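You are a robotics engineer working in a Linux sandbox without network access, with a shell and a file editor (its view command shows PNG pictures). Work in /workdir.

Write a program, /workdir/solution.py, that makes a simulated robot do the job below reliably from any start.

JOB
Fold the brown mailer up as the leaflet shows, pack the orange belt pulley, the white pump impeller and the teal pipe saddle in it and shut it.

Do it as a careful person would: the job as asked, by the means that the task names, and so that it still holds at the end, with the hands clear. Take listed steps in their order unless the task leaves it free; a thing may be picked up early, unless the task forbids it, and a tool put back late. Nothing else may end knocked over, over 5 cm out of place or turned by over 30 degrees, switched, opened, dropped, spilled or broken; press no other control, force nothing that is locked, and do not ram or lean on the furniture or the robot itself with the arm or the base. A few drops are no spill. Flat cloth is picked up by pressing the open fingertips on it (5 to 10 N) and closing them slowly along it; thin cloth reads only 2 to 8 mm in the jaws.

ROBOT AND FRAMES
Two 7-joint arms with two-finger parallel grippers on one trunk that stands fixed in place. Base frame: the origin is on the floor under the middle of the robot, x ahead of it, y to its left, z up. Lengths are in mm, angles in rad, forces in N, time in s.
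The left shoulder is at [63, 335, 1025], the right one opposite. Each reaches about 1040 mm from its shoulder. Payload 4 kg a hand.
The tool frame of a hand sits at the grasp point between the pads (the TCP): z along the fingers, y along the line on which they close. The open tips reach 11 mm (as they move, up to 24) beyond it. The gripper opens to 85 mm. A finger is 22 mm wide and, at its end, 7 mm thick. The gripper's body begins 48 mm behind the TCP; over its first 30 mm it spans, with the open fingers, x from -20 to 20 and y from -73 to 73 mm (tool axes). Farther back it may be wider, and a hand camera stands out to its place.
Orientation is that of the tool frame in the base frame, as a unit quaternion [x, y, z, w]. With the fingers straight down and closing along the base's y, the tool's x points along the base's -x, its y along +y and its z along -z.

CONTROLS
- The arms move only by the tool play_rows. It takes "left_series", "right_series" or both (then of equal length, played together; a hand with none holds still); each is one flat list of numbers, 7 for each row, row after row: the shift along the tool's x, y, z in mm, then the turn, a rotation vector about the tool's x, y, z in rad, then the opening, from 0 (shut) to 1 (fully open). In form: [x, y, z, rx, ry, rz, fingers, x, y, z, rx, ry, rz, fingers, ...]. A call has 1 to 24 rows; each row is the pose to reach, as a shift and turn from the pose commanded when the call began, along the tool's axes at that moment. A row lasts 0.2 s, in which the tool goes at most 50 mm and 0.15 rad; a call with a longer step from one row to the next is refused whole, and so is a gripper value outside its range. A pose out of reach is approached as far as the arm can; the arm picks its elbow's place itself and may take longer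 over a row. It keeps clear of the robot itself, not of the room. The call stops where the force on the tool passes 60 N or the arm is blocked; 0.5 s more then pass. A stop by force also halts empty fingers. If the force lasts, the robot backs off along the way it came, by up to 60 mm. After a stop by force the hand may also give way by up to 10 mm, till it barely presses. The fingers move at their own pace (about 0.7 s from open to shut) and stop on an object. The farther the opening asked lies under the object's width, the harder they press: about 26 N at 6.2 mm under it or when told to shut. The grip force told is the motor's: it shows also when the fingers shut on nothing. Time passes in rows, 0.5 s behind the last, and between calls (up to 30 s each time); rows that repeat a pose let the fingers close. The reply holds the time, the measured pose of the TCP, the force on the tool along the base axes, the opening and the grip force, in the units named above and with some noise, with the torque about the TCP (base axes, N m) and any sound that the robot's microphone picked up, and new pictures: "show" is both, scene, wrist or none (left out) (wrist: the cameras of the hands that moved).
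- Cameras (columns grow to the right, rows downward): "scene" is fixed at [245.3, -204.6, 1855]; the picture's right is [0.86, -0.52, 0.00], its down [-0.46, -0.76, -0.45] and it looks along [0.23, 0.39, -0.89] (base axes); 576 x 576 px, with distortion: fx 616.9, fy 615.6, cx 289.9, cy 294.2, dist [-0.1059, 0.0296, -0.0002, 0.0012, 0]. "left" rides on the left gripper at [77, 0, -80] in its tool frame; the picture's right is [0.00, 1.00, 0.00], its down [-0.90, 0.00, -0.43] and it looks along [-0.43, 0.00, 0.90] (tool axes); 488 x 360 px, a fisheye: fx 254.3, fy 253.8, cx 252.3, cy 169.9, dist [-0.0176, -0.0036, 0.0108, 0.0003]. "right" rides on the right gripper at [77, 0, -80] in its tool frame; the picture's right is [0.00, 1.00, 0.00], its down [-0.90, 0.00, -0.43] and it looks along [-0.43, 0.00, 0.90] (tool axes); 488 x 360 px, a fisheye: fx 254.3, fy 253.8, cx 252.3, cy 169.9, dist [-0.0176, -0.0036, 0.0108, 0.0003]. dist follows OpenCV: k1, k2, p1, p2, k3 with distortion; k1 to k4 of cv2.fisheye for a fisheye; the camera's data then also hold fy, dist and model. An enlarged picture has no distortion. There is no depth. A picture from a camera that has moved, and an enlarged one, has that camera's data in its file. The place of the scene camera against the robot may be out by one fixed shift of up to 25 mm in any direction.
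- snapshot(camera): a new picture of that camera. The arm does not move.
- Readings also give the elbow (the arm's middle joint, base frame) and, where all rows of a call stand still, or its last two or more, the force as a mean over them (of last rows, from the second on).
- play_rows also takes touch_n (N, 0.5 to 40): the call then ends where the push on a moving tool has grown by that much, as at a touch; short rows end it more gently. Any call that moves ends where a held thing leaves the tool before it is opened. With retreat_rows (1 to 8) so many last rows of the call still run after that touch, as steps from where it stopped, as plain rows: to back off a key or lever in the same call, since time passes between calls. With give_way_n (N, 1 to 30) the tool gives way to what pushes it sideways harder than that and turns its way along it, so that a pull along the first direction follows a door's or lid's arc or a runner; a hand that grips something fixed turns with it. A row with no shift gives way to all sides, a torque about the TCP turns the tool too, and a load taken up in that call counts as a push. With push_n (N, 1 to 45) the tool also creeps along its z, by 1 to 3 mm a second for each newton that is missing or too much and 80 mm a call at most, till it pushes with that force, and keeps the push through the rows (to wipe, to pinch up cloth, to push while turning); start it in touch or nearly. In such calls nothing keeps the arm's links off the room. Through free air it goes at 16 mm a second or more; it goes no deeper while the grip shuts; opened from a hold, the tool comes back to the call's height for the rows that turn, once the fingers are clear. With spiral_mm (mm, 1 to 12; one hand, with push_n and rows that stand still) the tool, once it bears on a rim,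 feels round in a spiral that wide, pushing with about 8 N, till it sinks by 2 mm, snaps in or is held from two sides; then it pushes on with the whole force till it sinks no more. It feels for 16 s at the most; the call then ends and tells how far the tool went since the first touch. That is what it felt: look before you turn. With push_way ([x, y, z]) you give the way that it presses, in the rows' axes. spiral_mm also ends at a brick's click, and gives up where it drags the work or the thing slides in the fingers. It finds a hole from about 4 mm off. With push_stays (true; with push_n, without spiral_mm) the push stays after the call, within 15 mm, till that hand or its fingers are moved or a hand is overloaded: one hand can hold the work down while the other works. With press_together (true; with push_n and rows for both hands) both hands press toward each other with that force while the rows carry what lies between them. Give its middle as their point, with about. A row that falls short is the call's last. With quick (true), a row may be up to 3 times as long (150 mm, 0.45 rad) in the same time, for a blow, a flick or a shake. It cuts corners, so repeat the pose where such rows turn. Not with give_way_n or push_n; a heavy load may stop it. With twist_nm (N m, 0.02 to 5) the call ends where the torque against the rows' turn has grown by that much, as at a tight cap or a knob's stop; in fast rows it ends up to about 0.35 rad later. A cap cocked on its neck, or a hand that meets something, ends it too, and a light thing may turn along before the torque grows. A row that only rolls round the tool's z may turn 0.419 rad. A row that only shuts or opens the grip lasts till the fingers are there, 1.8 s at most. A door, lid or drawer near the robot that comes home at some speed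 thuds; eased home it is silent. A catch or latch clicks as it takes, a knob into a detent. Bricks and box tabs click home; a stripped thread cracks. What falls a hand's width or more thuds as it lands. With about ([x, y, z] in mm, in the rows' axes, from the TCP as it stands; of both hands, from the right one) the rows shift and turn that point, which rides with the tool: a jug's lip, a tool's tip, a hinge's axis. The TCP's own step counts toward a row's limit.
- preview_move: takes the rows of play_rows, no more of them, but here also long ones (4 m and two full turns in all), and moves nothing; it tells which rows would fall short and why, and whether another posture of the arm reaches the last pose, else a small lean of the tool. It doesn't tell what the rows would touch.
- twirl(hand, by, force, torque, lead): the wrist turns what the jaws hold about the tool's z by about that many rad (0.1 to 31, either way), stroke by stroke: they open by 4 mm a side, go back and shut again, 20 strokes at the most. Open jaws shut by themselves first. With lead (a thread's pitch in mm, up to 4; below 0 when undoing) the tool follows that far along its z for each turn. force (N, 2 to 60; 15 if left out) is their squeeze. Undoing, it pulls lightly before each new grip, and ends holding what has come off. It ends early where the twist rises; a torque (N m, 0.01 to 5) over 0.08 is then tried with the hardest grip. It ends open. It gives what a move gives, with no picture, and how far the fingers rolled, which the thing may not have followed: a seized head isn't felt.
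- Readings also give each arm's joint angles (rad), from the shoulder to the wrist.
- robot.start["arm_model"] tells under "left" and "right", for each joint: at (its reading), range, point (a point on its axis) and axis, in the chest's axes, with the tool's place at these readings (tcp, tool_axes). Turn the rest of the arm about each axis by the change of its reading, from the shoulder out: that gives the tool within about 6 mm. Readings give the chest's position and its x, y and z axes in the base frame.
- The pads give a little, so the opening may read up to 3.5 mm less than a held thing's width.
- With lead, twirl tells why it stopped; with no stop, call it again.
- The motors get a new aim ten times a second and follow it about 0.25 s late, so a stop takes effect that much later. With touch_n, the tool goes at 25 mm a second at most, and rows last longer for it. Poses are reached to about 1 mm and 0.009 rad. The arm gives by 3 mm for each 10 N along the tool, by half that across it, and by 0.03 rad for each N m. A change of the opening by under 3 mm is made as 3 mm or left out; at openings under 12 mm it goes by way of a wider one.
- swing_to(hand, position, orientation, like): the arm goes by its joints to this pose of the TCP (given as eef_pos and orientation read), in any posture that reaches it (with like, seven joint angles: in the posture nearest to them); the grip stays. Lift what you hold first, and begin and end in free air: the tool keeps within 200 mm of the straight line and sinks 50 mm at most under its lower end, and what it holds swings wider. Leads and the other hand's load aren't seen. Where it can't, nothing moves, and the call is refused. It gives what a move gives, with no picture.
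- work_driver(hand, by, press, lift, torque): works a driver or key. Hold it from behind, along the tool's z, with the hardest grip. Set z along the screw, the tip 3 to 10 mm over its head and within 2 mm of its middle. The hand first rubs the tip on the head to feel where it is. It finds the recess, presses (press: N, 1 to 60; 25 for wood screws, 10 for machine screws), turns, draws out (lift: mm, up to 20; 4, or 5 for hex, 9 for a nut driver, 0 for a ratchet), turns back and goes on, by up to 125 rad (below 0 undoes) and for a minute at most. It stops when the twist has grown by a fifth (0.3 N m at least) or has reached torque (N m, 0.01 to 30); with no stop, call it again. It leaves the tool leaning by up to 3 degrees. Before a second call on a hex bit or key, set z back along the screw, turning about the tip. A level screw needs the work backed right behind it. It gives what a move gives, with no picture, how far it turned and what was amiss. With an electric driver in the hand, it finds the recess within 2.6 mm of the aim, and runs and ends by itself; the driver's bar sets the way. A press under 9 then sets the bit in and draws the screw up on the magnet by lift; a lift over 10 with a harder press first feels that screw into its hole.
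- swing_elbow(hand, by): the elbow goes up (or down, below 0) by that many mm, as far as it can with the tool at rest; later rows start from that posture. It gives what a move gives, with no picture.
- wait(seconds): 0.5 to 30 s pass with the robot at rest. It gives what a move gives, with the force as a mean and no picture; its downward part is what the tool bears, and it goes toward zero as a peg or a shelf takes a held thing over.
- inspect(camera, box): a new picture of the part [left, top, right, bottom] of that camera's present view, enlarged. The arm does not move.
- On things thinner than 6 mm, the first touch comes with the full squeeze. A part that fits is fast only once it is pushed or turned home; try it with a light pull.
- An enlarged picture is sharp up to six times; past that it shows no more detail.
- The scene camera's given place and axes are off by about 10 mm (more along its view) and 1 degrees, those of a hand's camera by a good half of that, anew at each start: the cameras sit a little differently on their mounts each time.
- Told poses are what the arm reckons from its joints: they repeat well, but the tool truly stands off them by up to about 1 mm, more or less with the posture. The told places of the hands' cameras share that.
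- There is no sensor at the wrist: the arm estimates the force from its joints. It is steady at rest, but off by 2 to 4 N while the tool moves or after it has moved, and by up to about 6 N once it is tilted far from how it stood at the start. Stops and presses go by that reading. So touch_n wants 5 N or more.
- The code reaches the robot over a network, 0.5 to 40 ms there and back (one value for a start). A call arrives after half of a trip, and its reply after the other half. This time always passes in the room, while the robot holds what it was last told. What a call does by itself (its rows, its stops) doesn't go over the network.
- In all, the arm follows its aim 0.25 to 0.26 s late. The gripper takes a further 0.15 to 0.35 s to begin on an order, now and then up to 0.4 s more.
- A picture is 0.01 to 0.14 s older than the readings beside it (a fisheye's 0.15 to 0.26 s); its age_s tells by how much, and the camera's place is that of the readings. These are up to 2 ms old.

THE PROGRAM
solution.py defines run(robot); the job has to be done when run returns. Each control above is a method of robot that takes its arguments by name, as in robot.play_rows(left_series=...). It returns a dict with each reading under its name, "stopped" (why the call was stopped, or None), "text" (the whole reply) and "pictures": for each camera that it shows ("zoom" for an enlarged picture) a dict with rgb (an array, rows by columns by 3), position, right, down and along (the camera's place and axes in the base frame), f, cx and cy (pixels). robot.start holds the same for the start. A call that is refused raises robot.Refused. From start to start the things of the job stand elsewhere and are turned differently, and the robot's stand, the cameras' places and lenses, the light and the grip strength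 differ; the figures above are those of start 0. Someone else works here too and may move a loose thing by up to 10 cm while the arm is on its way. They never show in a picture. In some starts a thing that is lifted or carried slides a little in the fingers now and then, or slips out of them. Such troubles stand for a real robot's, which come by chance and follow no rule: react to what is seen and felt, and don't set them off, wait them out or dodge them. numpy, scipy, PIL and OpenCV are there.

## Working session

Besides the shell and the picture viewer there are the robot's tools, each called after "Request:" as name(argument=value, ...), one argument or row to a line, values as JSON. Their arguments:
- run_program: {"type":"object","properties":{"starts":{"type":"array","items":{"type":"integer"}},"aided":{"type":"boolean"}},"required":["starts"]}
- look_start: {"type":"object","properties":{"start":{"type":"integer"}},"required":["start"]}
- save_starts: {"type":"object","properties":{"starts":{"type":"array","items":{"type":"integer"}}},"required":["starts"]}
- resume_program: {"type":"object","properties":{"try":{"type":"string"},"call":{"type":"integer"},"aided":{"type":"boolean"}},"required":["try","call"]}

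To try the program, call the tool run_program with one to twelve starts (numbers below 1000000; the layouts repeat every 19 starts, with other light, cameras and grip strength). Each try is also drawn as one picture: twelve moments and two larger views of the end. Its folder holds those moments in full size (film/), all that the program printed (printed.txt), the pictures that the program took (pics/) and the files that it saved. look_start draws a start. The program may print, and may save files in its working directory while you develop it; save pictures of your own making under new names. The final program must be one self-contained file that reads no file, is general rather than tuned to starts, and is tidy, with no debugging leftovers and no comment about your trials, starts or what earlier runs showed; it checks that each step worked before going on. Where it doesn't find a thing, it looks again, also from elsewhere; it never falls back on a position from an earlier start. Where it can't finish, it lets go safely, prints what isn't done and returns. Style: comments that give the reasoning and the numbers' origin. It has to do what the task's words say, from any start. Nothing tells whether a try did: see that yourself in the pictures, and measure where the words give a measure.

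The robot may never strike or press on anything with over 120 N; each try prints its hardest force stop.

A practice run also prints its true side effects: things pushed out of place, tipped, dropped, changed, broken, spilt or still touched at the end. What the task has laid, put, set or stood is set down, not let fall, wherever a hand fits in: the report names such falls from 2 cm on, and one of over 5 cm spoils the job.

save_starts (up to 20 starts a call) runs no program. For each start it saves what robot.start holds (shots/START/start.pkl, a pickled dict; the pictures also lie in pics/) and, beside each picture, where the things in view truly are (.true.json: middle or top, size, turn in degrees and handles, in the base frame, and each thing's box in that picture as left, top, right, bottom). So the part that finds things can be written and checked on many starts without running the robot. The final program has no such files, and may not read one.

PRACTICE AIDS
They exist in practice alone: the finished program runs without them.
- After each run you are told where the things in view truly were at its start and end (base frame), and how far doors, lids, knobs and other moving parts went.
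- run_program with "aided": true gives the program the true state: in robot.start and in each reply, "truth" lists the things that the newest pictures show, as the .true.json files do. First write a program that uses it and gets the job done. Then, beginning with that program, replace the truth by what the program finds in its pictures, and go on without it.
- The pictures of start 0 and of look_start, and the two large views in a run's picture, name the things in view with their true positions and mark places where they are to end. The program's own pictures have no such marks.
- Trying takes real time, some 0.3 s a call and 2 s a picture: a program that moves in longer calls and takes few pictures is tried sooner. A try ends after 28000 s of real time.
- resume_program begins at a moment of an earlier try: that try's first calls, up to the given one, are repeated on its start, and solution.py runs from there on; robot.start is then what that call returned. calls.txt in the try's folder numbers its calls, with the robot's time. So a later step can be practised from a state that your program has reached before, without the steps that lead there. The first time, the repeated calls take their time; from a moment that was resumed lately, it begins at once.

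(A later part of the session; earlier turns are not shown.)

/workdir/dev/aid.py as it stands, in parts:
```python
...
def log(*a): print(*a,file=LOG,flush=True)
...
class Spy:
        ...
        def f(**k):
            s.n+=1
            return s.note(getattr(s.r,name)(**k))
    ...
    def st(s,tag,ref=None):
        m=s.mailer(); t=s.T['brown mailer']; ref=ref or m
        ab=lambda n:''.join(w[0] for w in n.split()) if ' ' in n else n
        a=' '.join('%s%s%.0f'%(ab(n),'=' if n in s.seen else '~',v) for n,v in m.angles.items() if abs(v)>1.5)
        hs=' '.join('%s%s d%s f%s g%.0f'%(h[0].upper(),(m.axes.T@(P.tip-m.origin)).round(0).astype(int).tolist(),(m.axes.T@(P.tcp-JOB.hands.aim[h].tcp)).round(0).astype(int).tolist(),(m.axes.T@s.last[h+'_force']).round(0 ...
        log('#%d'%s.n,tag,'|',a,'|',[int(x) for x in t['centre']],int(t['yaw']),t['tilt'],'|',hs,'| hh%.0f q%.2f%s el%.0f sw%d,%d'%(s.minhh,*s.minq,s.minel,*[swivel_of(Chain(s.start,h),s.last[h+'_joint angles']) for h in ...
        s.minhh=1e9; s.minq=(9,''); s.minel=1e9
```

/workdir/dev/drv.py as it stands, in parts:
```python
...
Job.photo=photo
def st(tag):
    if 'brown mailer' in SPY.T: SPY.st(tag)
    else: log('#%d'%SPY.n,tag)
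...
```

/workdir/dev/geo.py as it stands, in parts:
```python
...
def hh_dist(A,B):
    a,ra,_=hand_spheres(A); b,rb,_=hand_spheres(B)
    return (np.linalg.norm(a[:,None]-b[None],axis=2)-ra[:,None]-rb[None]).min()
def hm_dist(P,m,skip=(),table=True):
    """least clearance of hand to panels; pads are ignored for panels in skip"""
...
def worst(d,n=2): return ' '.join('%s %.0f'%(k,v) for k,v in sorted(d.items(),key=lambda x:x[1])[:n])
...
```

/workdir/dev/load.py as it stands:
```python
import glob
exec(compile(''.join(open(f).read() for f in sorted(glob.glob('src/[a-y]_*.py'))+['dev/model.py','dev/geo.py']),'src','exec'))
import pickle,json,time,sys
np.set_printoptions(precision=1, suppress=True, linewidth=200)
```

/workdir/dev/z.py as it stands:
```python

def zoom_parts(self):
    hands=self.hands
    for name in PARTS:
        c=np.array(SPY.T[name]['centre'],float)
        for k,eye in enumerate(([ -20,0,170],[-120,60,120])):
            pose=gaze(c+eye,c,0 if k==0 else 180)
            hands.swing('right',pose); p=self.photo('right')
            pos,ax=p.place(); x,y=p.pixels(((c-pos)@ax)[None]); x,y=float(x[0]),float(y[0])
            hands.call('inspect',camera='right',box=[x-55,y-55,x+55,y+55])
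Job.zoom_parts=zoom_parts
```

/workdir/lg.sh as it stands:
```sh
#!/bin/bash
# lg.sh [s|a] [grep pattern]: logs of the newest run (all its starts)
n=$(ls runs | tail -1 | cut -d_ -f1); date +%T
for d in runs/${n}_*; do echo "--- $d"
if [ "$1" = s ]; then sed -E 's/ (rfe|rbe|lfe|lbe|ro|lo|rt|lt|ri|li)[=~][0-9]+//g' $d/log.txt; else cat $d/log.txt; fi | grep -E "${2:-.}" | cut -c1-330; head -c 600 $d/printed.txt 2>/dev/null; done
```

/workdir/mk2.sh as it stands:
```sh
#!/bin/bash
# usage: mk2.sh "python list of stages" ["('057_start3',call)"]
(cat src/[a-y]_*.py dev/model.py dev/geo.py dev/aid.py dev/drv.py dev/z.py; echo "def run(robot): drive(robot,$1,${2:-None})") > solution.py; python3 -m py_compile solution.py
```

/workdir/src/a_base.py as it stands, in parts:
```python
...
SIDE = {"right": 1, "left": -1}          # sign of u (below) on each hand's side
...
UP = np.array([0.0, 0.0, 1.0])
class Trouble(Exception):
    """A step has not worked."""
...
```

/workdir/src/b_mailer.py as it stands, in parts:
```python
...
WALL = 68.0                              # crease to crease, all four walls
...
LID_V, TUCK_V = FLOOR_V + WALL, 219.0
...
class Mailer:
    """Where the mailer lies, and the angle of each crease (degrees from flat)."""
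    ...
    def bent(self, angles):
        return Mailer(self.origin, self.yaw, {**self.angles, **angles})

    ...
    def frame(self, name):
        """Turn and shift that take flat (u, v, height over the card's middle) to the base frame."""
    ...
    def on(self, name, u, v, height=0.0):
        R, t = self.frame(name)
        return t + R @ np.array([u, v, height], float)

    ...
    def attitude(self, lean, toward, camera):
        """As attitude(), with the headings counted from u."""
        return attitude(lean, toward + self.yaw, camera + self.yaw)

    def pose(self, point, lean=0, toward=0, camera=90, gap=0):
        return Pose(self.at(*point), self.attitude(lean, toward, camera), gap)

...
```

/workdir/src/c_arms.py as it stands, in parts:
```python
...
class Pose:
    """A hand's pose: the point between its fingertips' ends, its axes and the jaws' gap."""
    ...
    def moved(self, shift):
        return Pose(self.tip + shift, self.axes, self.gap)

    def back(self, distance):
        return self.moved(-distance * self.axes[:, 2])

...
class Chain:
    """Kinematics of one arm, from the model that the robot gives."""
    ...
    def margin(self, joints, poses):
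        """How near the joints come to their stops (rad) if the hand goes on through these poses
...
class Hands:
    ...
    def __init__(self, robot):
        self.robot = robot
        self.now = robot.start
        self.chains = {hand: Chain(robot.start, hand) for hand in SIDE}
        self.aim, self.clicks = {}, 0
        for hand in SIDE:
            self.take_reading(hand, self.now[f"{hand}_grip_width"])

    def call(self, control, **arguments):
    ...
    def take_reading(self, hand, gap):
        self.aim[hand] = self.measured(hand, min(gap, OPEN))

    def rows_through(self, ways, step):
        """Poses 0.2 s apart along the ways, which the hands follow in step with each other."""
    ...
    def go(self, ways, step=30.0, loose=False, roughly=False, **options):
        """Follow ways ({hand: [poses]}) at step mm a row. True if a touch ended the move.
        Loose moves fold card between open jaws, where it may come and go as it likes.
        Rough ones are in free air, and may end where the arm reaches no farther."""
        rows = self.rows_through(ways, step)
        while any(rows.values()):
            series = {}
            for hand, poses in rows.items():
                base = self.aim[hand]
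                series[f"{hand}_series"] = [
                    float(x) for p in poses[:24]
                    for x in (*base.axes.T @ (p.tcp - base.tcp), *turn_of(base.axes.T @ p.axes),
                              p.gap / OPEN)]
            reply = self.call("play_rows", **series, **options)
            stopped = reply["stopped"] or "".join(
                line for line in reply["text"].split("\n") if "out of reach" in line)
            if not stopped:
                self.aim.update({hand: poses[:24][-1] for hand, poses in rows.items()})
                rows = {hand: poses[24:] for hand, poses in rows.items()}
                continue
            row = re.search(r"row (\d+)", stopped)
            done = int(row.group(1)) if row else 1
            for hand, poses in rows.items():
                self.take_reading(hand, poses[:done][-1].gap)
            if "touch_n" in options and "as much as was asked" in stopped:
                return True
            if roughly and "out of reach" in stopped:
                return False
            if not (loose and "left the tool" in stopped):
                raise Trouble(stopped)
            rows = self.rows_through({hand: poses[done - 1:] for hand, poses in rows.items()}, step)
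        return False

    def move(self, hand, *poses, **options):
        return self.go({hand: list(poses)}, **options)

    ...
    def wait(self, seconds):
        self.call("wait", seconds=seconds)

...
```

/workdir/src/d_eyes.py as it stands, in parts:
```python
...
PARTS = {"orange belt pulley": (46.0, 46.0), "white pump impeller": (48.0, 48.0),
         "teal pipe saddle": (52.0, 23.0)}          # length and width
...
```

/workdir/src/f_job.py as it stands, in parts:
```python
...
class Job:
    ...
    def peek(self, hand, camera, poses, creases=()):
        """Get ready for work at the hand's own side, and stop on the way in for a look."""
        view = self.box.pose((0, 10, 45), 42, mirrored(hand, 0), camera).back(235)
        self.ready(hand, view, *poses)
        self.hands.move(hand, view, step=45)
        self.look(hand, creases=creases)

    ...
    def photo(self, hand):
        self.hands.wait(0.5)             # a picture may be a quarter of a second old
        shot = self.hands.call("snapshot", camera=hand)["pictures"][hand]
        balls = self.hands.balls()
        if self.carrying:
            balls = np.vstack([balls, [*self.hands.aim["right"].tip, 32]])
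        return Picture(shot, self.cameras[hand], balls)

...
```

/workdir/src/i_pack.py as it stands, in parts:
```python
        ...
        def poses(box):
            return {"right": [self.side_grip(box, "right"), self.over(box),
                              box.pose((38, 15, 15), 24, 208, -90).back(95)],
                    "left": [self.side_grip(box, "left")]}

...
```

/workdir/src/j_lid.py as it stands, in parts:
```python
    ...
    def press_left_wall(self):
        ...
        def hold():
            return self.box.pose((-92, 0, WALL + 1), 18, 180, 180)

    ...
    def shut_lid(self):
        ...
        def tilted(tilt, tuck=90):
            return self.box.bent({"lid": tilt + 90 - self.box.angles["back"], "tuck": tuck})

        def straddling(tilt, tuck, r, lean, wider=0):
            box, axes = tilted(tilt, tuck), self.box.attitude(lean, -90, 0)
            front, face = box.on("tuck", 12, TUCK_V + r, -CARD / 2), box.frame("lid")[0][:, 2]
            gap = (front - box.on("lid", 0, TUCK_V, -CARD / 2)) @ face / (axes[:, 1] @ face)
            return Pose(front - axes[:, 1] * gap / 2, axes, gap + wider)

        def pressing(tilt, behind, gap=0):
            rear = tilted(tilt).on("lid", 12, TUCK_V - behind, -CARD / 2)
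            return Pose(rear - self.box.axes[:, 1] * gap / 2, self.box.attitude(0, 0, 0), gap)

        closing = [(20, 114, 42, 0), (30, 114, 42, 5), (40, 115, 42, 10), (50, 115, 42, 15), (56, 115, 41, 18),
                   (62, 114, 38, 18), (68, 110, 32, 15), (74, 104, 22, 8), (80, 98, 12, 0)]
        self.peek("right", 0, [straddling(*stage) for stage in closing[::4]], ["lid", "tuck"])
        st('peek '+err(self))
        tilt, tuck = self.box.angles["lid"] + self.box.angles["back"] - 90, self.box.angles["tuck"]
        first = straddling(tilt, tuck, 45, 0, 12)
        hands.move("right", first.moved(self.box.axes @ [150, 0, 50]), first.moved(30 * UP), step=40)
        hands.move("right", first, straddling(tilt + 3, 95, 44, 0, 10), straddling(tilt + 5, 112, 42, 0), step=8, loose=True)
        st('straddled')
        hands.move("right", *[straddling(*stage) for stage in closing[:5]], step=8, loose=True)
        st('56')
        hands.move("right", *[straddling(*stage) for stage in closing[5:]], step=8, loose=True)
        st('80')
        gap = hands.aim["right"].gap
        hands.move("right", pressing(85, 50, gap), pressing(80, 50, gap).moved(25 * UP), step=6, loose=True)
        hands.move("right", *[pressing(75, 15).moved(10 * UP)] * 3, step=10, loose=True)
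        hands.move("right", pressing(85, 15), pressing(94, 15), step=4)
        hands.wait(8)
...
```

```bash
cd /workdir && ./lg.sh s | sed -E 's/ d\[[-0-9,]*\]//g'
```

```text
05:50:27
--- runs/071_start29
#210 == make_room_for_packing 7s err [-1.0, 0.0, -0.0] 0.0 {'lid': 3, 'right top': 4, 'right inner': -3} | front~89 back~89 lid=-12 | [480, 119, 742] -90 0 | R[380,-9,289] f[-1,0,1] g30 L[-483,-33,291] f[0,0,0] g0 | hh80 q-0.01l7 el1315 sw6,-25
#220 near [ 0.3 -1.5 -0. ] 262 | front=89 back=89 lid=-12 | [480, 119, 742] -90 0 | R[254,73,101] f[-1,1,2] g85 L[-483,-33,291] f[0,0,0] g0 | hh602 q0.15r7 el1320 sw25,-25
#223 gripped | front=89 back=89 lid=-12 | [480, 119, 742] -90 0 | R[235,41,12] f[0,2,1] g46 L[-483,-33,291] f[0,0,0] g0 | hh599 q0.57l6 el1293 sw23,-25
#229 down err [0.2, 0.8, -0.0] 0.9 {'lid': 3, 'right top': 4, 'right inner': -3, 'left inner': 3} | front=89 back=89 lid=-12 | [480, 119, 742] -90 0 | R[37,16,21] f[0,2,2] g46 L[-483,-33,291] f[0,-1,0] g0 | hh270 q0.50r6 el1202 sw25,-25
#233 in box [42.8 17.6 11. ] true [41. 18. 11.] | front=89 back=89 lid=-12 | [480, 119, 742] -90 0 | R[0,6,151] f[-1,2,2] g85 L[-483,-33,291] f[0,-1,0] g0 | hh300 q0.57l6 el1201 sw30,-25
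#233 == pack orange belt pulley 18s err [0.2, 0.8, -0.0] 0.9 {'lid': 3, 'right top': 4, 'right inner': -3, 'left inner': 3} | front=89 back=89 lid=-12 | [480, 119, 742] -90 0 | R[0,6,151] f[-1,2,2] g85 L[-483,-33,291] f[0,-1,0] g0 | hh1000000000 q9.00 el1000000000 sw30,-25
#243 near [-1.2  0.3 -0. ] 262 | front~89 back=89 lid=-12 | [480, 119, 742] -90 0 | R[323,83,100] f[-1,0,2] g85 L[-483,-33,291] f[0,-2,0] g0 | hh345 q0.41r6 el1314 sw25,-25
#246 gripped | front=89 back=89 lid=-12 | [480, 119, 742] -90 0 | R[303,49,11] f[-1,2,2] g48 L[-483,-33,291] f[0,-2,0] g0 | hh667 q0.57l6 el1300 sw24,-25
#252 down err [0.0, 0.9, -0.0] 1.0 {'lid': 3, 'right inner': -3, 'left inner': 3} | front=89 back=89 lid=-12 | [480, 119, 742] -90 0 | R[-38,15,22] f[-1,-1,2] g48 L[-483,-33,291] f[-1,-1,0] g0 | hh370 q0.57l6 el1256 sw34,-25
#256 in box [-39.7  15.2  11. ] true [-41.  18.  11.] | front=89 back=89 lid=-12 | [480, 119, 742] -90 0 | R[-1,6,151] f[0,1,1] g85 L[-483,-33,291] f[-1,-2,0] g0 | hh369 q0.57l6 el1254 sw31,-25
#256 == pack white pump impeller 19s err [0.0, 0.9, -0.0] 1.0 {'lid': 3, 'right top': 4, 'right inner': -3, 'left inner': 3} | front=89 back=89 lid=-12 | [480, 119, 742] -90 0 | R[-1,6,151] f[0,1,1] g85 L[-483,-33,291] f[-1,-2,0] g0 | hh1000000000 q9.00 el1000000000 sw31,-25
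#266 near [-0.4 -0.1 -0. ] 270 | front~89 back=89 lid=-12 | [480, 119, 742] -90 0 | R[407,66,100] f[-1,1,2] g85 L[-483,-33,291] f[-2,0,0] g0 | hh346 q0.40r6 el1314 sw25,-25
#269 gripped | front=89 back=89 lid=-12 | [480, 119, 742] -90 0 | R[369,59,11] f[-2,2,1] g52 L[-483,-33,291] f[-2,-1,0] g0 | hh723 q0.57l6 el1302 sw23,-25
#276 down err [-0.0, 0.9, -0.0] 0.9 {'right top': 4, 'right inner': -3, 'left inner': 3} | front=89 back=89 lid~-12 | [480, 119, 741] -90 0 | R[2,-22,10] f[-2,2,2] g52 L[-483,-33,291] f[-1,-1,0] g0 | hh371 q0.57l6 el1209 sw43,-25
#280 in box [  1.4 -19.7  11. ] true [  2. -19.  11.] | front=89 back=89 lid=-12 | [480, 119, 742] -90 0 | R[0,5,148] f[0,0,2] g85 L[-483,-33,291] f[-1,-1,0] g0 | hh370 q0.57l6 el1206 sw42,-25
#280 == pack teal pipe saddle 20s err [-0.0, 0.9, -0.0] 0.9 {'lid': 3, 'right top': 4, 'right inner': -3, 'left inner': 3} | front=89 back=89 lid=-12 | [480, 119, 742] -90 0 | R[0,5,148] f[0,0,2] g85 L[-483,-33,291] f[-1,-1,0] g0 | hh1000000000 q9.00 el1000000000 sw42,-25
#289 == take_side left 7s err [-0.9, 2.9, -0.0] 0.2 {'lid': 3, 'right top': 4} | front=89 back=89 lid=-12 | [480, 118, 742] -90 0 | R[-1,4,148] f[-1,2,1] g85 L[-85,-12,47] f[-1,0,0] g10 | hh3 q-0.00l7 el1267 sw42,-1
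#295 peek err [-0.9, 0.5, -0.0] 0.5 {'right top': 4, 'right inner': -3} | front=89 back=89 lid=-12 | [480, 117, 742] -90 0 | R[156,13,220] f[-1,2,1] g0 L[-85,-12,47] f[-2,1,-1] g10 | hh201 q0.18l4 el1370 sw27,-1
#299 bent | front=89 back=89 lid=-11 tuck=125 rw=-10 | [481, 117, 742] -89 0 | R[53,37,152] f[-2,-1,1] g3 L[-85,-11,47] f[-1,2,0] g10 | hh104 q0.18l4 el1025 sw70,-1
#303 == bend_tuck 36s err [0.1, 0.5, -0.0] 0.5 {'right inner': -3} | front=89 back=89 lid=-12 tuck=69 | [480, 118, 742] -90 0 | R[201,43,188] f[-1,1,-1] g24 L[-85,-12,47] f[-2,-2,-1] g10 | hh104 q0.18l4 el1023 sw47,-1
#309 peek err [-0.4, 0.3, -0.0] 1.1 {'tuck': -3, 'right inner': -3} | front=90 back=89 lid=-12 tuck=69 | [480, 117, 742] -90 0 | R[156,11,220] f[0,0,0] g0 L[-85,-12,47] f[-2,-1,0] g10 | hh201 q0.18l4 el1369 sw28,-1
#312 pushed | front~90 back~89 lid=-14 tuck=69 rw=152 | [480, 118, 742] -89 0 | R[38,29,108] f[-1,1,1] g0 L[-85,-11,47] f[-2,1,0] g10 | hh85 q0.18l4 el1115 sw66,-1
#314 == fold_wing right 27s err [-0.4, 0.3, -0.0] 1.1 {'lid': 3, 'right top': 4} | front=90 back=89 lid=-14 tuck~69 rw=89 | [480, 117, 742] -90 0 | R[177,34,126] f[-3,1,3] g0 L[-85,-12,47] f[-2,1,0] g10 | hh85 q0.18l4 el1115 sw49,-1
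#323 == take_side right 17s err [-0.1, 1.0, -0.0] 0.2 {'right top': 4, 'right inner': -4} | front=90 back~89 lid~-14 tuck~69 rw=89 | [480, 118, 742] -90 0 | R[86,-12,46] f[0,2,1] g10 L[-85,-12,47] f[-2,-1,0] g10 | hh33 q0.18l4 el1208 sw32,-1
#326 == let_go left 5s err [-0.1, 1.0, -0.0] 0.2 {'lid': 3, 'tuck': -3, 'right top': 4, 'right inner': -4} | front=90 back=90 lid=-14 tuck=69 rw=89 | [480, 118, 741] -90 0 | R[85,-12,46] f[-1,0,1] g10 L[-380,-11,289] f[-1,0,1] g30 | hh33 q0.16l4 el1302 sw32,-34
#332 peek err [-0.2, 0.1, -0.0] 1.1 {'tuck': -3, 'right top': 4, 'right inner': -4} | front=90 back=90 lid=-14 tuck=69 rw=89 | [480, 118, 742] -90 0 | R[85,-12,46] f[-1,0,1] g10 L[-157,9,221] f[-1,-2,1] g0 | hh202 q0.47l6 el1302 sw32,23
#335 pushed | front~90 back~90 lid=-14 tuck~69 rw=89 lw=149 | [481, 117, 742] -90 1 | R[85,-13,46] f[0,2,1] g10 L[-40,28,108] f[-3,-3,0] g0 | hh86 q0.54l6 el1170 sw32,48
#337 == fold_wing left 26s err [-0.2, 0.1, -0.0] 1.1 {'right top': 4, 'right inner': -4, 'left wing': 3} | front=90 back=90 lid=-14 tuck~69 rw=89 lw=87 | [480, 118, 741] -90 0 | R[85,-12,46] f[0,1,1] g10 L[-179,28,127] f[-2,-2,0] g0 | hh86 q0.58l4 el1192 sw32,36
#345 == press_left_wall 14s err [1.9, 1.1, -0.0] 2.2 {'right top': 4, 'right inner': -4, 'left wing': 3} | front~90 back~90 lid~-14 tuck~69 rw=88 lw=87 | [480, 118, 741] -90 0 | R[85,-13,46] f[0,2,0] g10 L[-87,-3,70] f[-2,-6,28] g0 | hh108 q0.48l6 el1301 sw32,16
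#348 == let_go right 5s err [1.9, 1.1, -0.0] 2.2 {'tuck': -3, 'right top': 5, 'left wing': 3} | front=90 back=90 lid=-14 tuck=69 rw=88 lw=87 | [480, 118, 741] -90 0 | R[382,-10,290] f[-1,1,1] g30 L[-87,-2,70] f[-3,-6,29] g0 | hh107 q0.52r6 el1299 sw44,16
#354 peek err [0.6, 0.8, -0.0] -0.6 {'tuck': -9, 'right top': 5, 'left wing': 3} | front=90 back=90 lid=-14 tuck=69 rw=88 lw=87 | [481, 118, 741] -90 0 | R[159,16,220] f[-2,2,2] g0 L[-87,-2,70] f[-2,-4,27] g0 | hh226 q0.52r6 el1367 sw-1,16
#356 straddled | front=90 back=90 lid=-8 tuck=112 rw=88 lw=87 | [481, 118, 741] -90 0 | R[14,47,159] f[-2,1,6] g42 L[-87,-2,70] f[-2,-4,27] g0 | hh71 q0.39r6 el1273 sw-14,16
#357 56 | front=90 back~90 lid=50 tuck=117 rw=88 lw=92 | [481, 117, 741] -90 0 | R[12,-14,94] f[0,0,5] g52 L[-89,-1,70] f[-2,-3,27] g0 | hh42 q0.61l4 el1326 sw-18,16
#358 80 | front=89 back=91 lid=58 tuck=109 rw=89 lw=92 | [481, 117, 741] -90 0 | R[11,-5,81] f[-2,3,7] g82 L[-89,-1,70] f[-2,-3,26] g0 | hh21 q0.61l4 el1287 sw-12,16
   #359 stopped in row 3 (right hand): the held thing left the tool; the commanded pose is now the measured one
#363 pressed | front=89 back~90 lid=92 tuck=88 rw=89 lw=89 | [480, 119, 741] -90 0 | R[13,-28,67] f[2,3,5] g0 L[-86,0,71] f[-1,1,5] g0 | hh24 q0.61l4 el1297 sw-12,16
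   #364 stopped in row 1 (right hand): the held thing left the tool; the commanded pose is now the measured one
#364 FAILED | front=89 back~90 lid=92 tuck=88 rw=89 lw=89 | [480, 119, 741] -90 0 | R[13,-29,67] f[0,3,2] g0 L[-86,0,71] f[-1,1,2] g0 | hh25 q0.61l4 el1297 sw-12,16
Trouble('stopped in row 1 (right hand): the held thing left the tool; the commanded pose is now the measured one') drive:1601 shut_lid:1445 move:393 go:388
```

```bash
cd /workdir
ls runs/071_start29/pics | tr '\n' ' '; python3 - <<'E'
import pickle,glob
for n in (280,303,337,348):
    S=pickle.load(open(f'runs/071_start29/state_{n}.pkl','rb')); print(n,[S['T'][k]['centre'] for k in ('teal pipe saddle','white pump impeller','orange belt pulley')])
E
```

```text
262_right.json 262_right.png 268_right.json 268_right.png 275_right.json 275_right.png 281_right.json 281_right.png 287_right.json 287_right.png 292_right.json 292_right.png 299_right.json 299_right.png 306_right.json 306_right.png 311_right.json 311_right.png 316_right.json 316_right.png 324_right.json 324_right.png 331_right.json 331_right.png 337_left.json 337_left.png 347_right.json 347_right.png 362_right.json 362_right.png 373_right.json 373_right.png 386_left.json 386_left.png 398_left.json 398_left.png 410_right.json 410_right.png 280 [[461.0, 117.0, 751.0], [498.0, 160.0, 751.0], [498.0, 78.0, 751.0]]
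303 [[462.0, 115.0, 751.0], [498.0, 158.0, 751.0], [498.0, 76.0, 751.0]]
337 [[462.0, 116.0, 751.0], [499.0, 158.0, 751.0], [498.0, 76.0, 751.0]]
348 [[462.0, 116.0, 751.0], [499.0, 158.0, 751.0], [498.0, 76.0, 751.0]]
```

View /workdir/runs/071_start29/film.png

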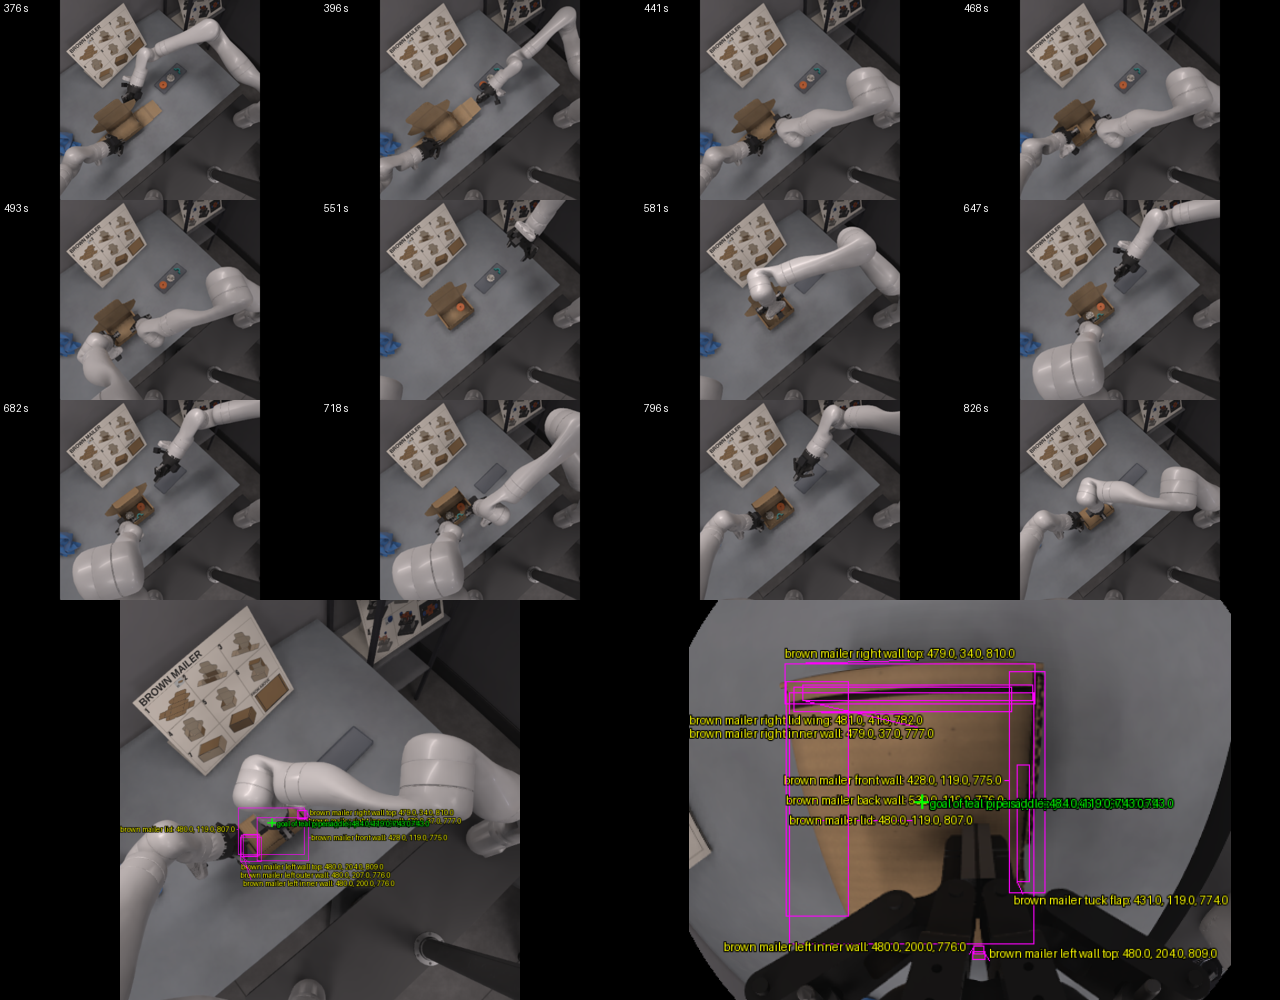

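```bash
cd /workdir && cat > dev/t17.py <<'E'
exec(open('dev/load.py').read())
A={'front':90,'back':90,'lid':-12,'tuck':68}
for h in SIDE: A.update({f'{h} outer':90,f'{h} top':93,f'{h} inner':87,f'{h} front ear':90,f'{h} back ear':90,f'{h} wing':90})
m=Mailer([480,130,740],-90,A)
L=m.pose((-88,0,69),18,180,180)
for th,ta,r,lean in [(20,114,42,0),(30,114,42,5),(40,114,42,12),(50,114,42,20),(56,114,41,23),(62,113,36,23),(68,109,29,20),(74,104,21,16),(80,99,12,8)]:
    box,axes=m.bent({'lid':th,'tuck':ta}),m.attitude(lean,-90,0)
    front,face=box.on('tuck',12,TUCK_V+r,-1.5),box.frame('lid')[0][:,2]
    gap=(front-box.on('lid',0,TUCK_V,-1.5))@face/(axes[:,1]@face)
    P=Pose(front-axes[:,1]*gap/2,axes,gap); rear=front-axes[:,1]*gap
    loc=lambda p:((p-m.origin)@m.axes)[1:]
    print(th,ta,r,lean,'gap %.0f L %.0f'%(gap,np.linalg.norm(rear-box.on('lid',12,TUCK_V,-1.5))),'front',loc(front),'rear',loc(rear),'tip',loc(box.on('tuck',0,281,-1.5)),worst(hm_dist(P,box),4),'hh %.0f'%hh_dist(P,L))
E
python3 dev/t17.py
```

```text
20 114 42 0 gap 43 L 30 front [-13.8 134.9] rear [ 29.3 134.9] tip [-28.2 121. ] lid 1 tuck 1 right wing 51 back 68 hh 42
30 114 42 5 gap 45 L 35 front [-24.2 122.6] rear [ 20.3 126.5] tip [-35.9 106.4] lid 1 tuck 1 right wing 52 front 57 hh 36
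40 114 42 12 gap 46 L 37 front [-32.2 108.6] rear [ 12.6 118.2] tip [-41.   90.7] lid 1 tuck 1 front 41 right wing 52 hh 38
50 114 42 20 gap 47 L 39 front [-37.7  93.5] rear [  6.2 109.5] tip [-43.3  74.3] lid 1 tuck 1 front 24 right wing 52 hh 49
56 114 41 23 gap 47 L 41 front [-39.6  85. ] rear [  3.8 103.5] tip [-43.2  64.3] lid 1 tuck 1 front 15 right wing 53 hh 55
62 113 36 23 gap 45 L 41 front [-41.   80.5] rear [ 0.7 98.2] tip [-43.3  54.6] tuck 1 lid 1 front 10 right wing 53 hh 57
68 109 29 20 gap 44 L 41 front [-43.8  77.9] rear [-2.5 92.9] tip [-45.5  44.9] tuck 1 lid 1 front 7 right wing 53 hh 54
74 104 21 16 gap 42 L 39 front [-46.4  76. ] rear [-6.  87.6] tip [-47.8  35. ] tuck 1 lid 1 front 5 right wing 53 hh 49
80 99 12 8 gap 44 L 42 front [-48.2  74.8] rear [-4.7 80.9] tip [-49.1  24.8] tuck 0 lid 1 front 5 back 51 hh 35
```

```bash
cd /workdir && python3 - <<'E'
s=open('src/j_lid.py').read()
a=s.index('        closing = [(20'); b=s.index('        self.peek("right", 0')
s=s[:a]+'''        closing = [(20, 112, 42, 0), (30, 112, 42, 5), (40, 113, 42, 12), (50, 113, 42, 20), (56, 113, 41, 23),
                   (62, 112, 36, 23), (68, 108, 29, 20), (74, 103, 21, 16), (80, 98, 12, 8)]
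'''+s[b:]
a=s.index("        hands.move(\"right\", *[straddling(*stage) for stage in closing[:5]]")
s=s[:a]+'''        for stage in closing:
            hands.move("right", straddling(*stage), step=8, loose=True)
            st(str(stage)+str(SPY.T['teal pipe saddle']['centre']))
        for a in (85,89,94):
            hands.move("right", pressing(a, 40, 56), step=4, loose=True)
            st(str(a)+str(SPY.T['teal pipe saddle']['centre']))
        hands.wait(8)
        st('pressed')
        hands.move("right", pressing(90, 40, 56).moved(20 * UP), step=8, loose=True)
        hands.go({hand: [hands.aim[hand].moved(30 * UP), hands.aim[hand].moved(30 * UP).back(90)] for hand in SIDE},
                 loose=True)
        self.box = tilted(91, 89)
        hands.wait(10); self.photo('right'); self.photo('left')
'''
open('src/j_lid.py','w').write(s)
s=open('src/c_arms.py').read()
s=s.replace('''            for hand, poses in rows.items():
                self.take_reading(hand, poses[:done][-1].gap)
''','''            for hand in SIDE:
                self.take_reading(hand, rows[hand][:done][-1].gap if hand in rows else self.aim[hand].gap)
''')
open('src/c_arms.py','w').write(s)
E
./mk2.sh "['shut_lid']" "('071_start29',348)"
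```

```text
(no output)
```

Request:
resume_program(
  try="071_start29",
  call=348,
  aided=true,
)

```text
start 29: the program ran to its end; ended at 844 s after 29 calls; force stops 0; side effects: none; picture: runs/072_start29/film.png
truly, at the start (base frame, mm): brown mailer middle [385.0, 143.0, 741.0], turned -36.0 degrees; orange belt pulley middle [521.0, -115.0, 752.0], turned -172.0 degrees; brown mailer inside top [388.0, 147.0, 743.0], turned -36.0 degrees; white pump impeller middle [530.0, -185.0, 752.0], turned -172.0 degrees; teal pipe saddle middle [539.0, -254.0, 752.0], turned -172.0 degrees; brown mailer lid middle [486.0, 280.0, 741.0], turned to -0.0 degrees (shut 90.0, open 0.0); brown mailer back wall middle [436.0, 212.0, 741.0], turned to -0.0 degrees (shut 90.0, open 0.0); brown mailer right lid wing middle [568.0, 218.0, 741.0], turned to 0.0 degrees (shut 90.0, open 0.0); brown mailer right back ear middle [522.0, 147.0, 741.0], turned to 0.0 degrees (shut 90.0, open 0.0); brown mailer tuck flap middle [534.0, 344.0, 741.0], turned to -0.0 degrees (shut 90.0, open 0.0); brown mailer left lid wing middle [404.0, 340.0, 741.0], turned to 0.0 degrees (shut 90.0, open 0.0); brown mailer left back ear middle [349.0, 275.0, 741.0], turned to 0.0 degrees (shut 90.0, open 0.0); brown mailer right outer wall middle [484.0, 70.0, 741.0], turned to -0.0 degrees (shut 90.0, open 0.0); brown mailer right wall top middle [514.0, 48.0, 741.0], turned to -0.0 degrees (shut 90.0, open 0.0); brown mailer left outer wall middle [287.0, 216.0, 741.0], turned to -0.0 degrees (shut 90.0, open 0.0); grey order tray middle [530.0, -185.0, 744.0], turned -172.0 degrees
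truly, at the end (base frame, mm): brown mailer middle [480.0, 116.0, 741.0], turned -90.0 degrees; brown mailer left wall top middle [480.0, 202.0, 809.0], turned to 92.6 degrees (shut 90.0, open 0.0); brown mailer lid middle [480.0, 116.0, 807.0], turned to 91.5 degrees (shut 90.0, open 0.0); brown mailer left lid wing middle [482.0, 194.0, 782.0], turned to 89.5 degrees (shut 90.0, open 0.0); brown mailer left outer wall middle [480.0, 205.0, 776.0], turned to 89.6 degrees (shut 90.0, open 0.0); brown mailer left inner wall middle [480.0, 198.0, 776.0], turned to 86.8 degrees (shut 90.0, open 0.0); brown mailer right wall top middle [480.0, 31.0, 810.0], turned to 87.9 degrees (shut 90.0, open 0.0); brown mailer front wall middle [428.0, 116.0, 775.0], turned to 89.3 degrees (shut 90.0, open 0.0); brown mailer tuck flap middle [431.0, 116.0, 774.0], turned to 88.1 degrees (shut 90.0, open 0.0); brown mailer right lid wing middle [482.0, 40.0, 782.0], turned to 90.2 degrees (shut 90.0, open 0.0); brown mailer right inner wall middle [480.0, 35.0, 777.0], turned to 91.4 degrees (shut 90.0, open 0.0); brown mailer right outer wall middle [480.0, 28.0, 776.0], turned to 89.6 degrees (shut 90.0, open 0.0); brown mailer back wall middle [531.0, 116.0, 776.0], turned to 91.1 degrees (shut 90.0, open 0.0); grey order tray middle [530.0, -185.0, 744.0], turned -172.0 degrees; blue cloth middle [616.0, 565.0, 763.0], its own corners [[537.0, 589.0, 741.0], [544.0, 477.0, 747.0], [691.0, 603.0, 741.0], [600.0, 626.0, 760.0]], 23% lying open
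truly, parts that move: brown mailer lid turns from 90 (shut) to 0 (open) degrees: -0 at the start, -14.7 to 91.5 on the way, 91.5 at the end; brown mailer back wall turns from 90 (shut) to 0 (open) degrees: -0 at the start, -0 to 91.1 on the way, 91.1 at the end; brown mailer right lid wing turns from 90 (shut) to 0 (open) degrees: 0 at the start, -10.4 to 154.3 on the way, 90.2 at the end; brown mailer right back ear turns from 90 (shut) to 0 (open) degrees: 0 at the start, 0 to 89.8 on the way, 89.5 at the end; brown mailer tuck flap turns from 90 (shut) to 0 (open) degrees: -0 at the start, -1 to 124.4 on the way, 88.1 at the end; brown mailer left lid wing turns from 90 (shut) to 0 (open) degrees: 0 at the start, 0 to 151.5 on the way, 89.5 at the end; brown mailer left back ear turns from 90 (shut) to 0 (open) degrees: 0 at the start, 0 to 0 on the way, 0 at the end; brown mailer right outer wall turns from 90 (shut) to 0 (open) degrees: -0 at the start, -0 to 90.3 on the way, 89.6 at the end
```

```bash
cd /workdir && ./lg.sh s
```

```text
05:55:27
--- runs/072_start29
#354 peek err [0.8, 1.0, -0.0] -0.4 {'tuck': -11, 'right top': 5} | front=90 back=90 lid=-14 tuck=69 rw=90 lw=89 | [479, 118, 741] -90 0 | R[160,18,219] d[1,-1,0] f[-4,2,2] g0 L[-87,0,70] d[3,2,15] f[-1,-7,29] g0 | hh225 q0.52r6 el1367 sw-1,16
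#356 straddled | front=90 back=90 lid=-8 tuck=110 rw=90 lw=89 | [479, 118, 741] -90 0 | R[14,46,160] d[1,-1,1] f[-1,1,5] g42 L[-87,1,70] d[3,2,15] f[-1,-6,28] g0 | hh69 q0.38r6 el1273 sw-13,16
#357 (20, 112, 42, 0)[462.0, 116.0, 751.0] | front=90 back=91 lid=17 tuck=112 rw=90 lw=89 | [480, 118, 741] -90 0 | R[14,7,137] d[1,-1,1] f[-1,2,6] g44 L[-87,0,70] d[3,2,15] f[-1,-6,28] g0 | hh45 q0.61l4 el1303 sw-13,16
#358 (30, 112, 42, 5)[462.0, 116.0, 751.0] | front=90 back=91 lid=26 tuck=113 rw=90 lw=92 | [480, 118, 741] -90 0 | R[14,-1,127] d[1,0,2] f[-3,2,4] g44 L[-87,0,70] d[3,2,15] f[-1,-6,28] g0 | hh39 q0.61l4 el1318 sw-15,16
#359 (40, 113, 42, 12)[462.0, 116.0, 751.0] | front=90 back=91 lid=36 tuck=114 rw=90 lw=92 | [480, 118, 741] -90 0 | R[13,-10,115] d[1,0,1] f[-3,4,4] g46 L[-87,0,70] d[3,2,15] f[-1,-6,29] g0 | hh38 q0.61l4 el1328 sw-16,16
#360 (50, 113, 42, 20)[462.0, 116.0, 751.0] | front=90 back~91 lid=46 tuck=114 rw=90 lw=93 | [480, 117, 741] -90 0 | R[12,-16,103] d[1,-1,1] f[-2,2,3] g48 L[-88,0,70] d[3,2,15] f[-1,-5,28] g0 | hh49 q0.61l4 el1332 sw-19,16
#361 (56, 113, 41, 23)[462.0, 116.0, 751.0] | front=90 back~91 lid=52 tuck=114 rw=90 lw=93 | [480, 117, 741] -90 0 | R[12,-18,96] d[1,-1,1] f[-1,1,4] g48 L[-88,0,70] d[3,2,15] f[-1,-5,27] g0 | hh55 q0.58r7 el1328 sw-21,16
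#362 (62, 112, 36, 23)[462.0, 116.0, 751.0] | front=90 back~91 lid=57 tuck=112 rw=90 lw=93 | [480, 117, 741] -90 0 | R[12,-21,92] d[1,-1,2] f[-2,0,5] g46 L[-88,0,70] d[3,2,15] f[-1,-5,28] g0 | hh58 q0.57r7 el1326 sw-21,16
#363 (68, 108, 29, 20)[462.0, 116.0, 751.0] | front=90 back~91 lid=62 tuck=108 rw=90 lw=94 | [480, 117, 741] -90 0 | R[12,-24,88] d[0,-1,2] f[0,0,6] g46 L[-88,0,70] d[3,2,15] f[-1,-5,28] g0 | hh53 q0.61l4 el1326 sw-20,16
   #364 stopped in row 1 (right hand): the held thing left the tool; the commanded pose is now the measured one
#365 (74, 103, 21, 16)[462.0, 116.0, 751.0] | front=90 back~91 lid=69 tuck=105 rw=90 lw=94 | [480, 117, 741] -90 0 | R[12,-25,84] d[1,0,2] f[1,0,7] g44 L[-88,0,70] d[0,0,0] f[-2,-1,3] g0 | hh48 q0.61l4 el1325 sw-17,16
#366 (80, 98, 12, 8)[463.0, 115.0, 751.0] | front=90 back~91 lid=77 tuck=100 rw=90 lw=96 | [481, 117, 741] -90 0 | R[12,-27,79] d[0,0,2] f[1,-2,8] g43 L[-88,-1,70] d[0,0,0] f[-2,-1,2] g0 | hh35 q0.61l4 el1316 sw-15,16
#367 85[463.0, 115.0, 751.0] | front=90 back~91 lid=81 tuck=98 rw=90 lw=94 | [480, 116, 741] -90 0 | R[11,-33,78] d[0,1,2] f[-2,2,5] g56 L[-89,0,70] d[0,0,0] f[-2,-1,2] g0 | hh28 q0.61l4 el1303 sw-12,16
#368 89[463.0, 115.0, 751.0] | front=89 back~91 lid=87 tuck=92 rw=90 lw=90 | [480, 116, 741] -90 0 | R[10,-34,72] d[0,1,0] f[0,3,4] g56 L[-89,0,70] d[0,0,0] f[-2,-1,2] g0 | hh28 q0.61l4 el1301 sw-13,16
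#369 94[463.0, 115.0, 751.0] | front=89 back~91 lid=92 tuck=88 rw=90 lw=90 | [480, 116, 741] -90 0 | R[10,-34,68] d[0,1,1] f[1,1,8] g56 L[-89,0,70] d[0,0,0] f[-2,-1,2] g0 | hh29 q0.61l4 el1299 sw-13,16
#370 pressed | front=89 back~91 lid=92 tuck=88 rw=90 lw=90 | [480, 116, 741] -90 0 | R[10,-34,68] d[0,1,1] f[1,1,8] g56 L[-89,0,70] d[0,0,0] f[-2,-1,2] g0 | hh29 q0.61l4 el1299 sw-13,16
#377 == shut_lid 41s err [-1.2, 0.0, -0.0] -0.4 {'right top': 5, 'right inner': -4} | front=89 back~91 lid=92 tuck=88 rw=90 lw=90 | [480, 116, 741] -90 0 | R[10,-35,211] d[0,0,0] f[-1,2,1] g56 L[-118,-1,185] d[1,1,-1] f[0,-1,0] g0 | hh29 q0.61l4 el1307 sw-13,13
```

```bash
cd /workdir && python3 - <<'E'
s=open('src/j_lid.py').read()
a=s.index("        for stage in closing:"); b=s.index("        hands.wait(8)")
s=s[:a]+'''        hands.move("right", *[straddling(*stage) for stage in closing[:6]], step=8, loose=True)
        st('62')
        hands.move("right", *[straddling(*stage) for stage in closing[6:]], step=8, loose=True)
        hands.move("right", *[pressing(tilt, 40, 56) for tilt in (85, 94)], step=4, loose=True)
'''+s[b:]
s=s.replace("(-92, 0, WALL + 1)","(-95, 0, WALL)").replace("        hands.wait(10); self.photo('right'); self.photo('left')\n","")
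open('src/j_lid.py','w').write(s)
s=open('src/c_arms.py').read()
old=s[s.index("            for hand in SIDE:\n                self.take_reading(hand, rows"):s.index("        return False\n\n    def move")]
new='''            # A stop sets the aim of both hands to where they are, so an idle hand has to press anew.
            left = {hand: rows[hand][done - 1:] if hand in rows else [self.aim[hand]] for hand in SIDE}
            for hand, poses in left.items():
                self.take_reading(hand, poses[0].gap)
            if "touch_n" in options and "as much as was asked" in stopped:
                return True
            if roughly and "out of reach" in stopped:
                return False
            if not (loose and "left the tool" in stopped):
                raise Trouble(stopped)
            rows = self.rows_through(left, step)
'''
s=s.replace(old,new).replace("            done = int(row.group(1)) if row else 1\n","            done = min(int(row.group(1)) if row else 1, *map(len, rows.values()))\n")
open('src/c_arms.py','w').write(s)
s=open('dev/drv.py').read()
s=s.replace("def st(tag):","""_postures=Chain.postures
def postures(self,poses):
    J=_postures(self,poses); m=self.margin(J[0],poses)
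    if m<0.12: log('   #%d margin %.2f %s'%(SPY.n,m,[f.name for f in traceback.extract_stack()[-5:-2]]))
    return J
Chain.postures=postures
ALL=['survey','bring_to_edge','raise_front_wall','fold_back_wall','make_room_for_sides','overbend_back_wall',('fold_ears','left'),('hand_over','left'),('fold_ears','right'),('nudge_back_wall','right'),('fold_side','right'),('hold_side','right'),('let_go','left'),('fold_side','left'),'make_room_for_packing']+[('pack',n) for n in PARTS]+[('retire','right'),('take_side','left'),'bend_tuck',('fold_wing','right'),('take_side','right'),('let_go','left'),('fold_wing','left'),'press_left_wall',('let_go','right'),'shut_lid']
def st(tag):""")
open('dev/drv.py','w').write(s)
E
cat > lf.sh <<'E'
#!/bin/bash
# lf.sh [n last lines] [run number]: warnings and the end of each log
n=${2:-$(ls runs | tail -1 | cut -d_ -f1)}; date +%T
for d in runs/${n}_*; do echo "--- $d"; grep -E "^   #" $d/log.txt | grep -v "heard: click" | sed 's/; the commanded pose is now the measured one//' | cut -c1-150; grep -vE "^   #" $d/log.txt | tail -${1:-2} | sed -E 's/ d\[[-0-9,]*\]//g' | cut -c1-340;  head -c 400 $d/printed.txt 2>/dev/null; done
E
chmod +x lf.sh; ./mk2.sh ALL
```

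```text
(no output)
```

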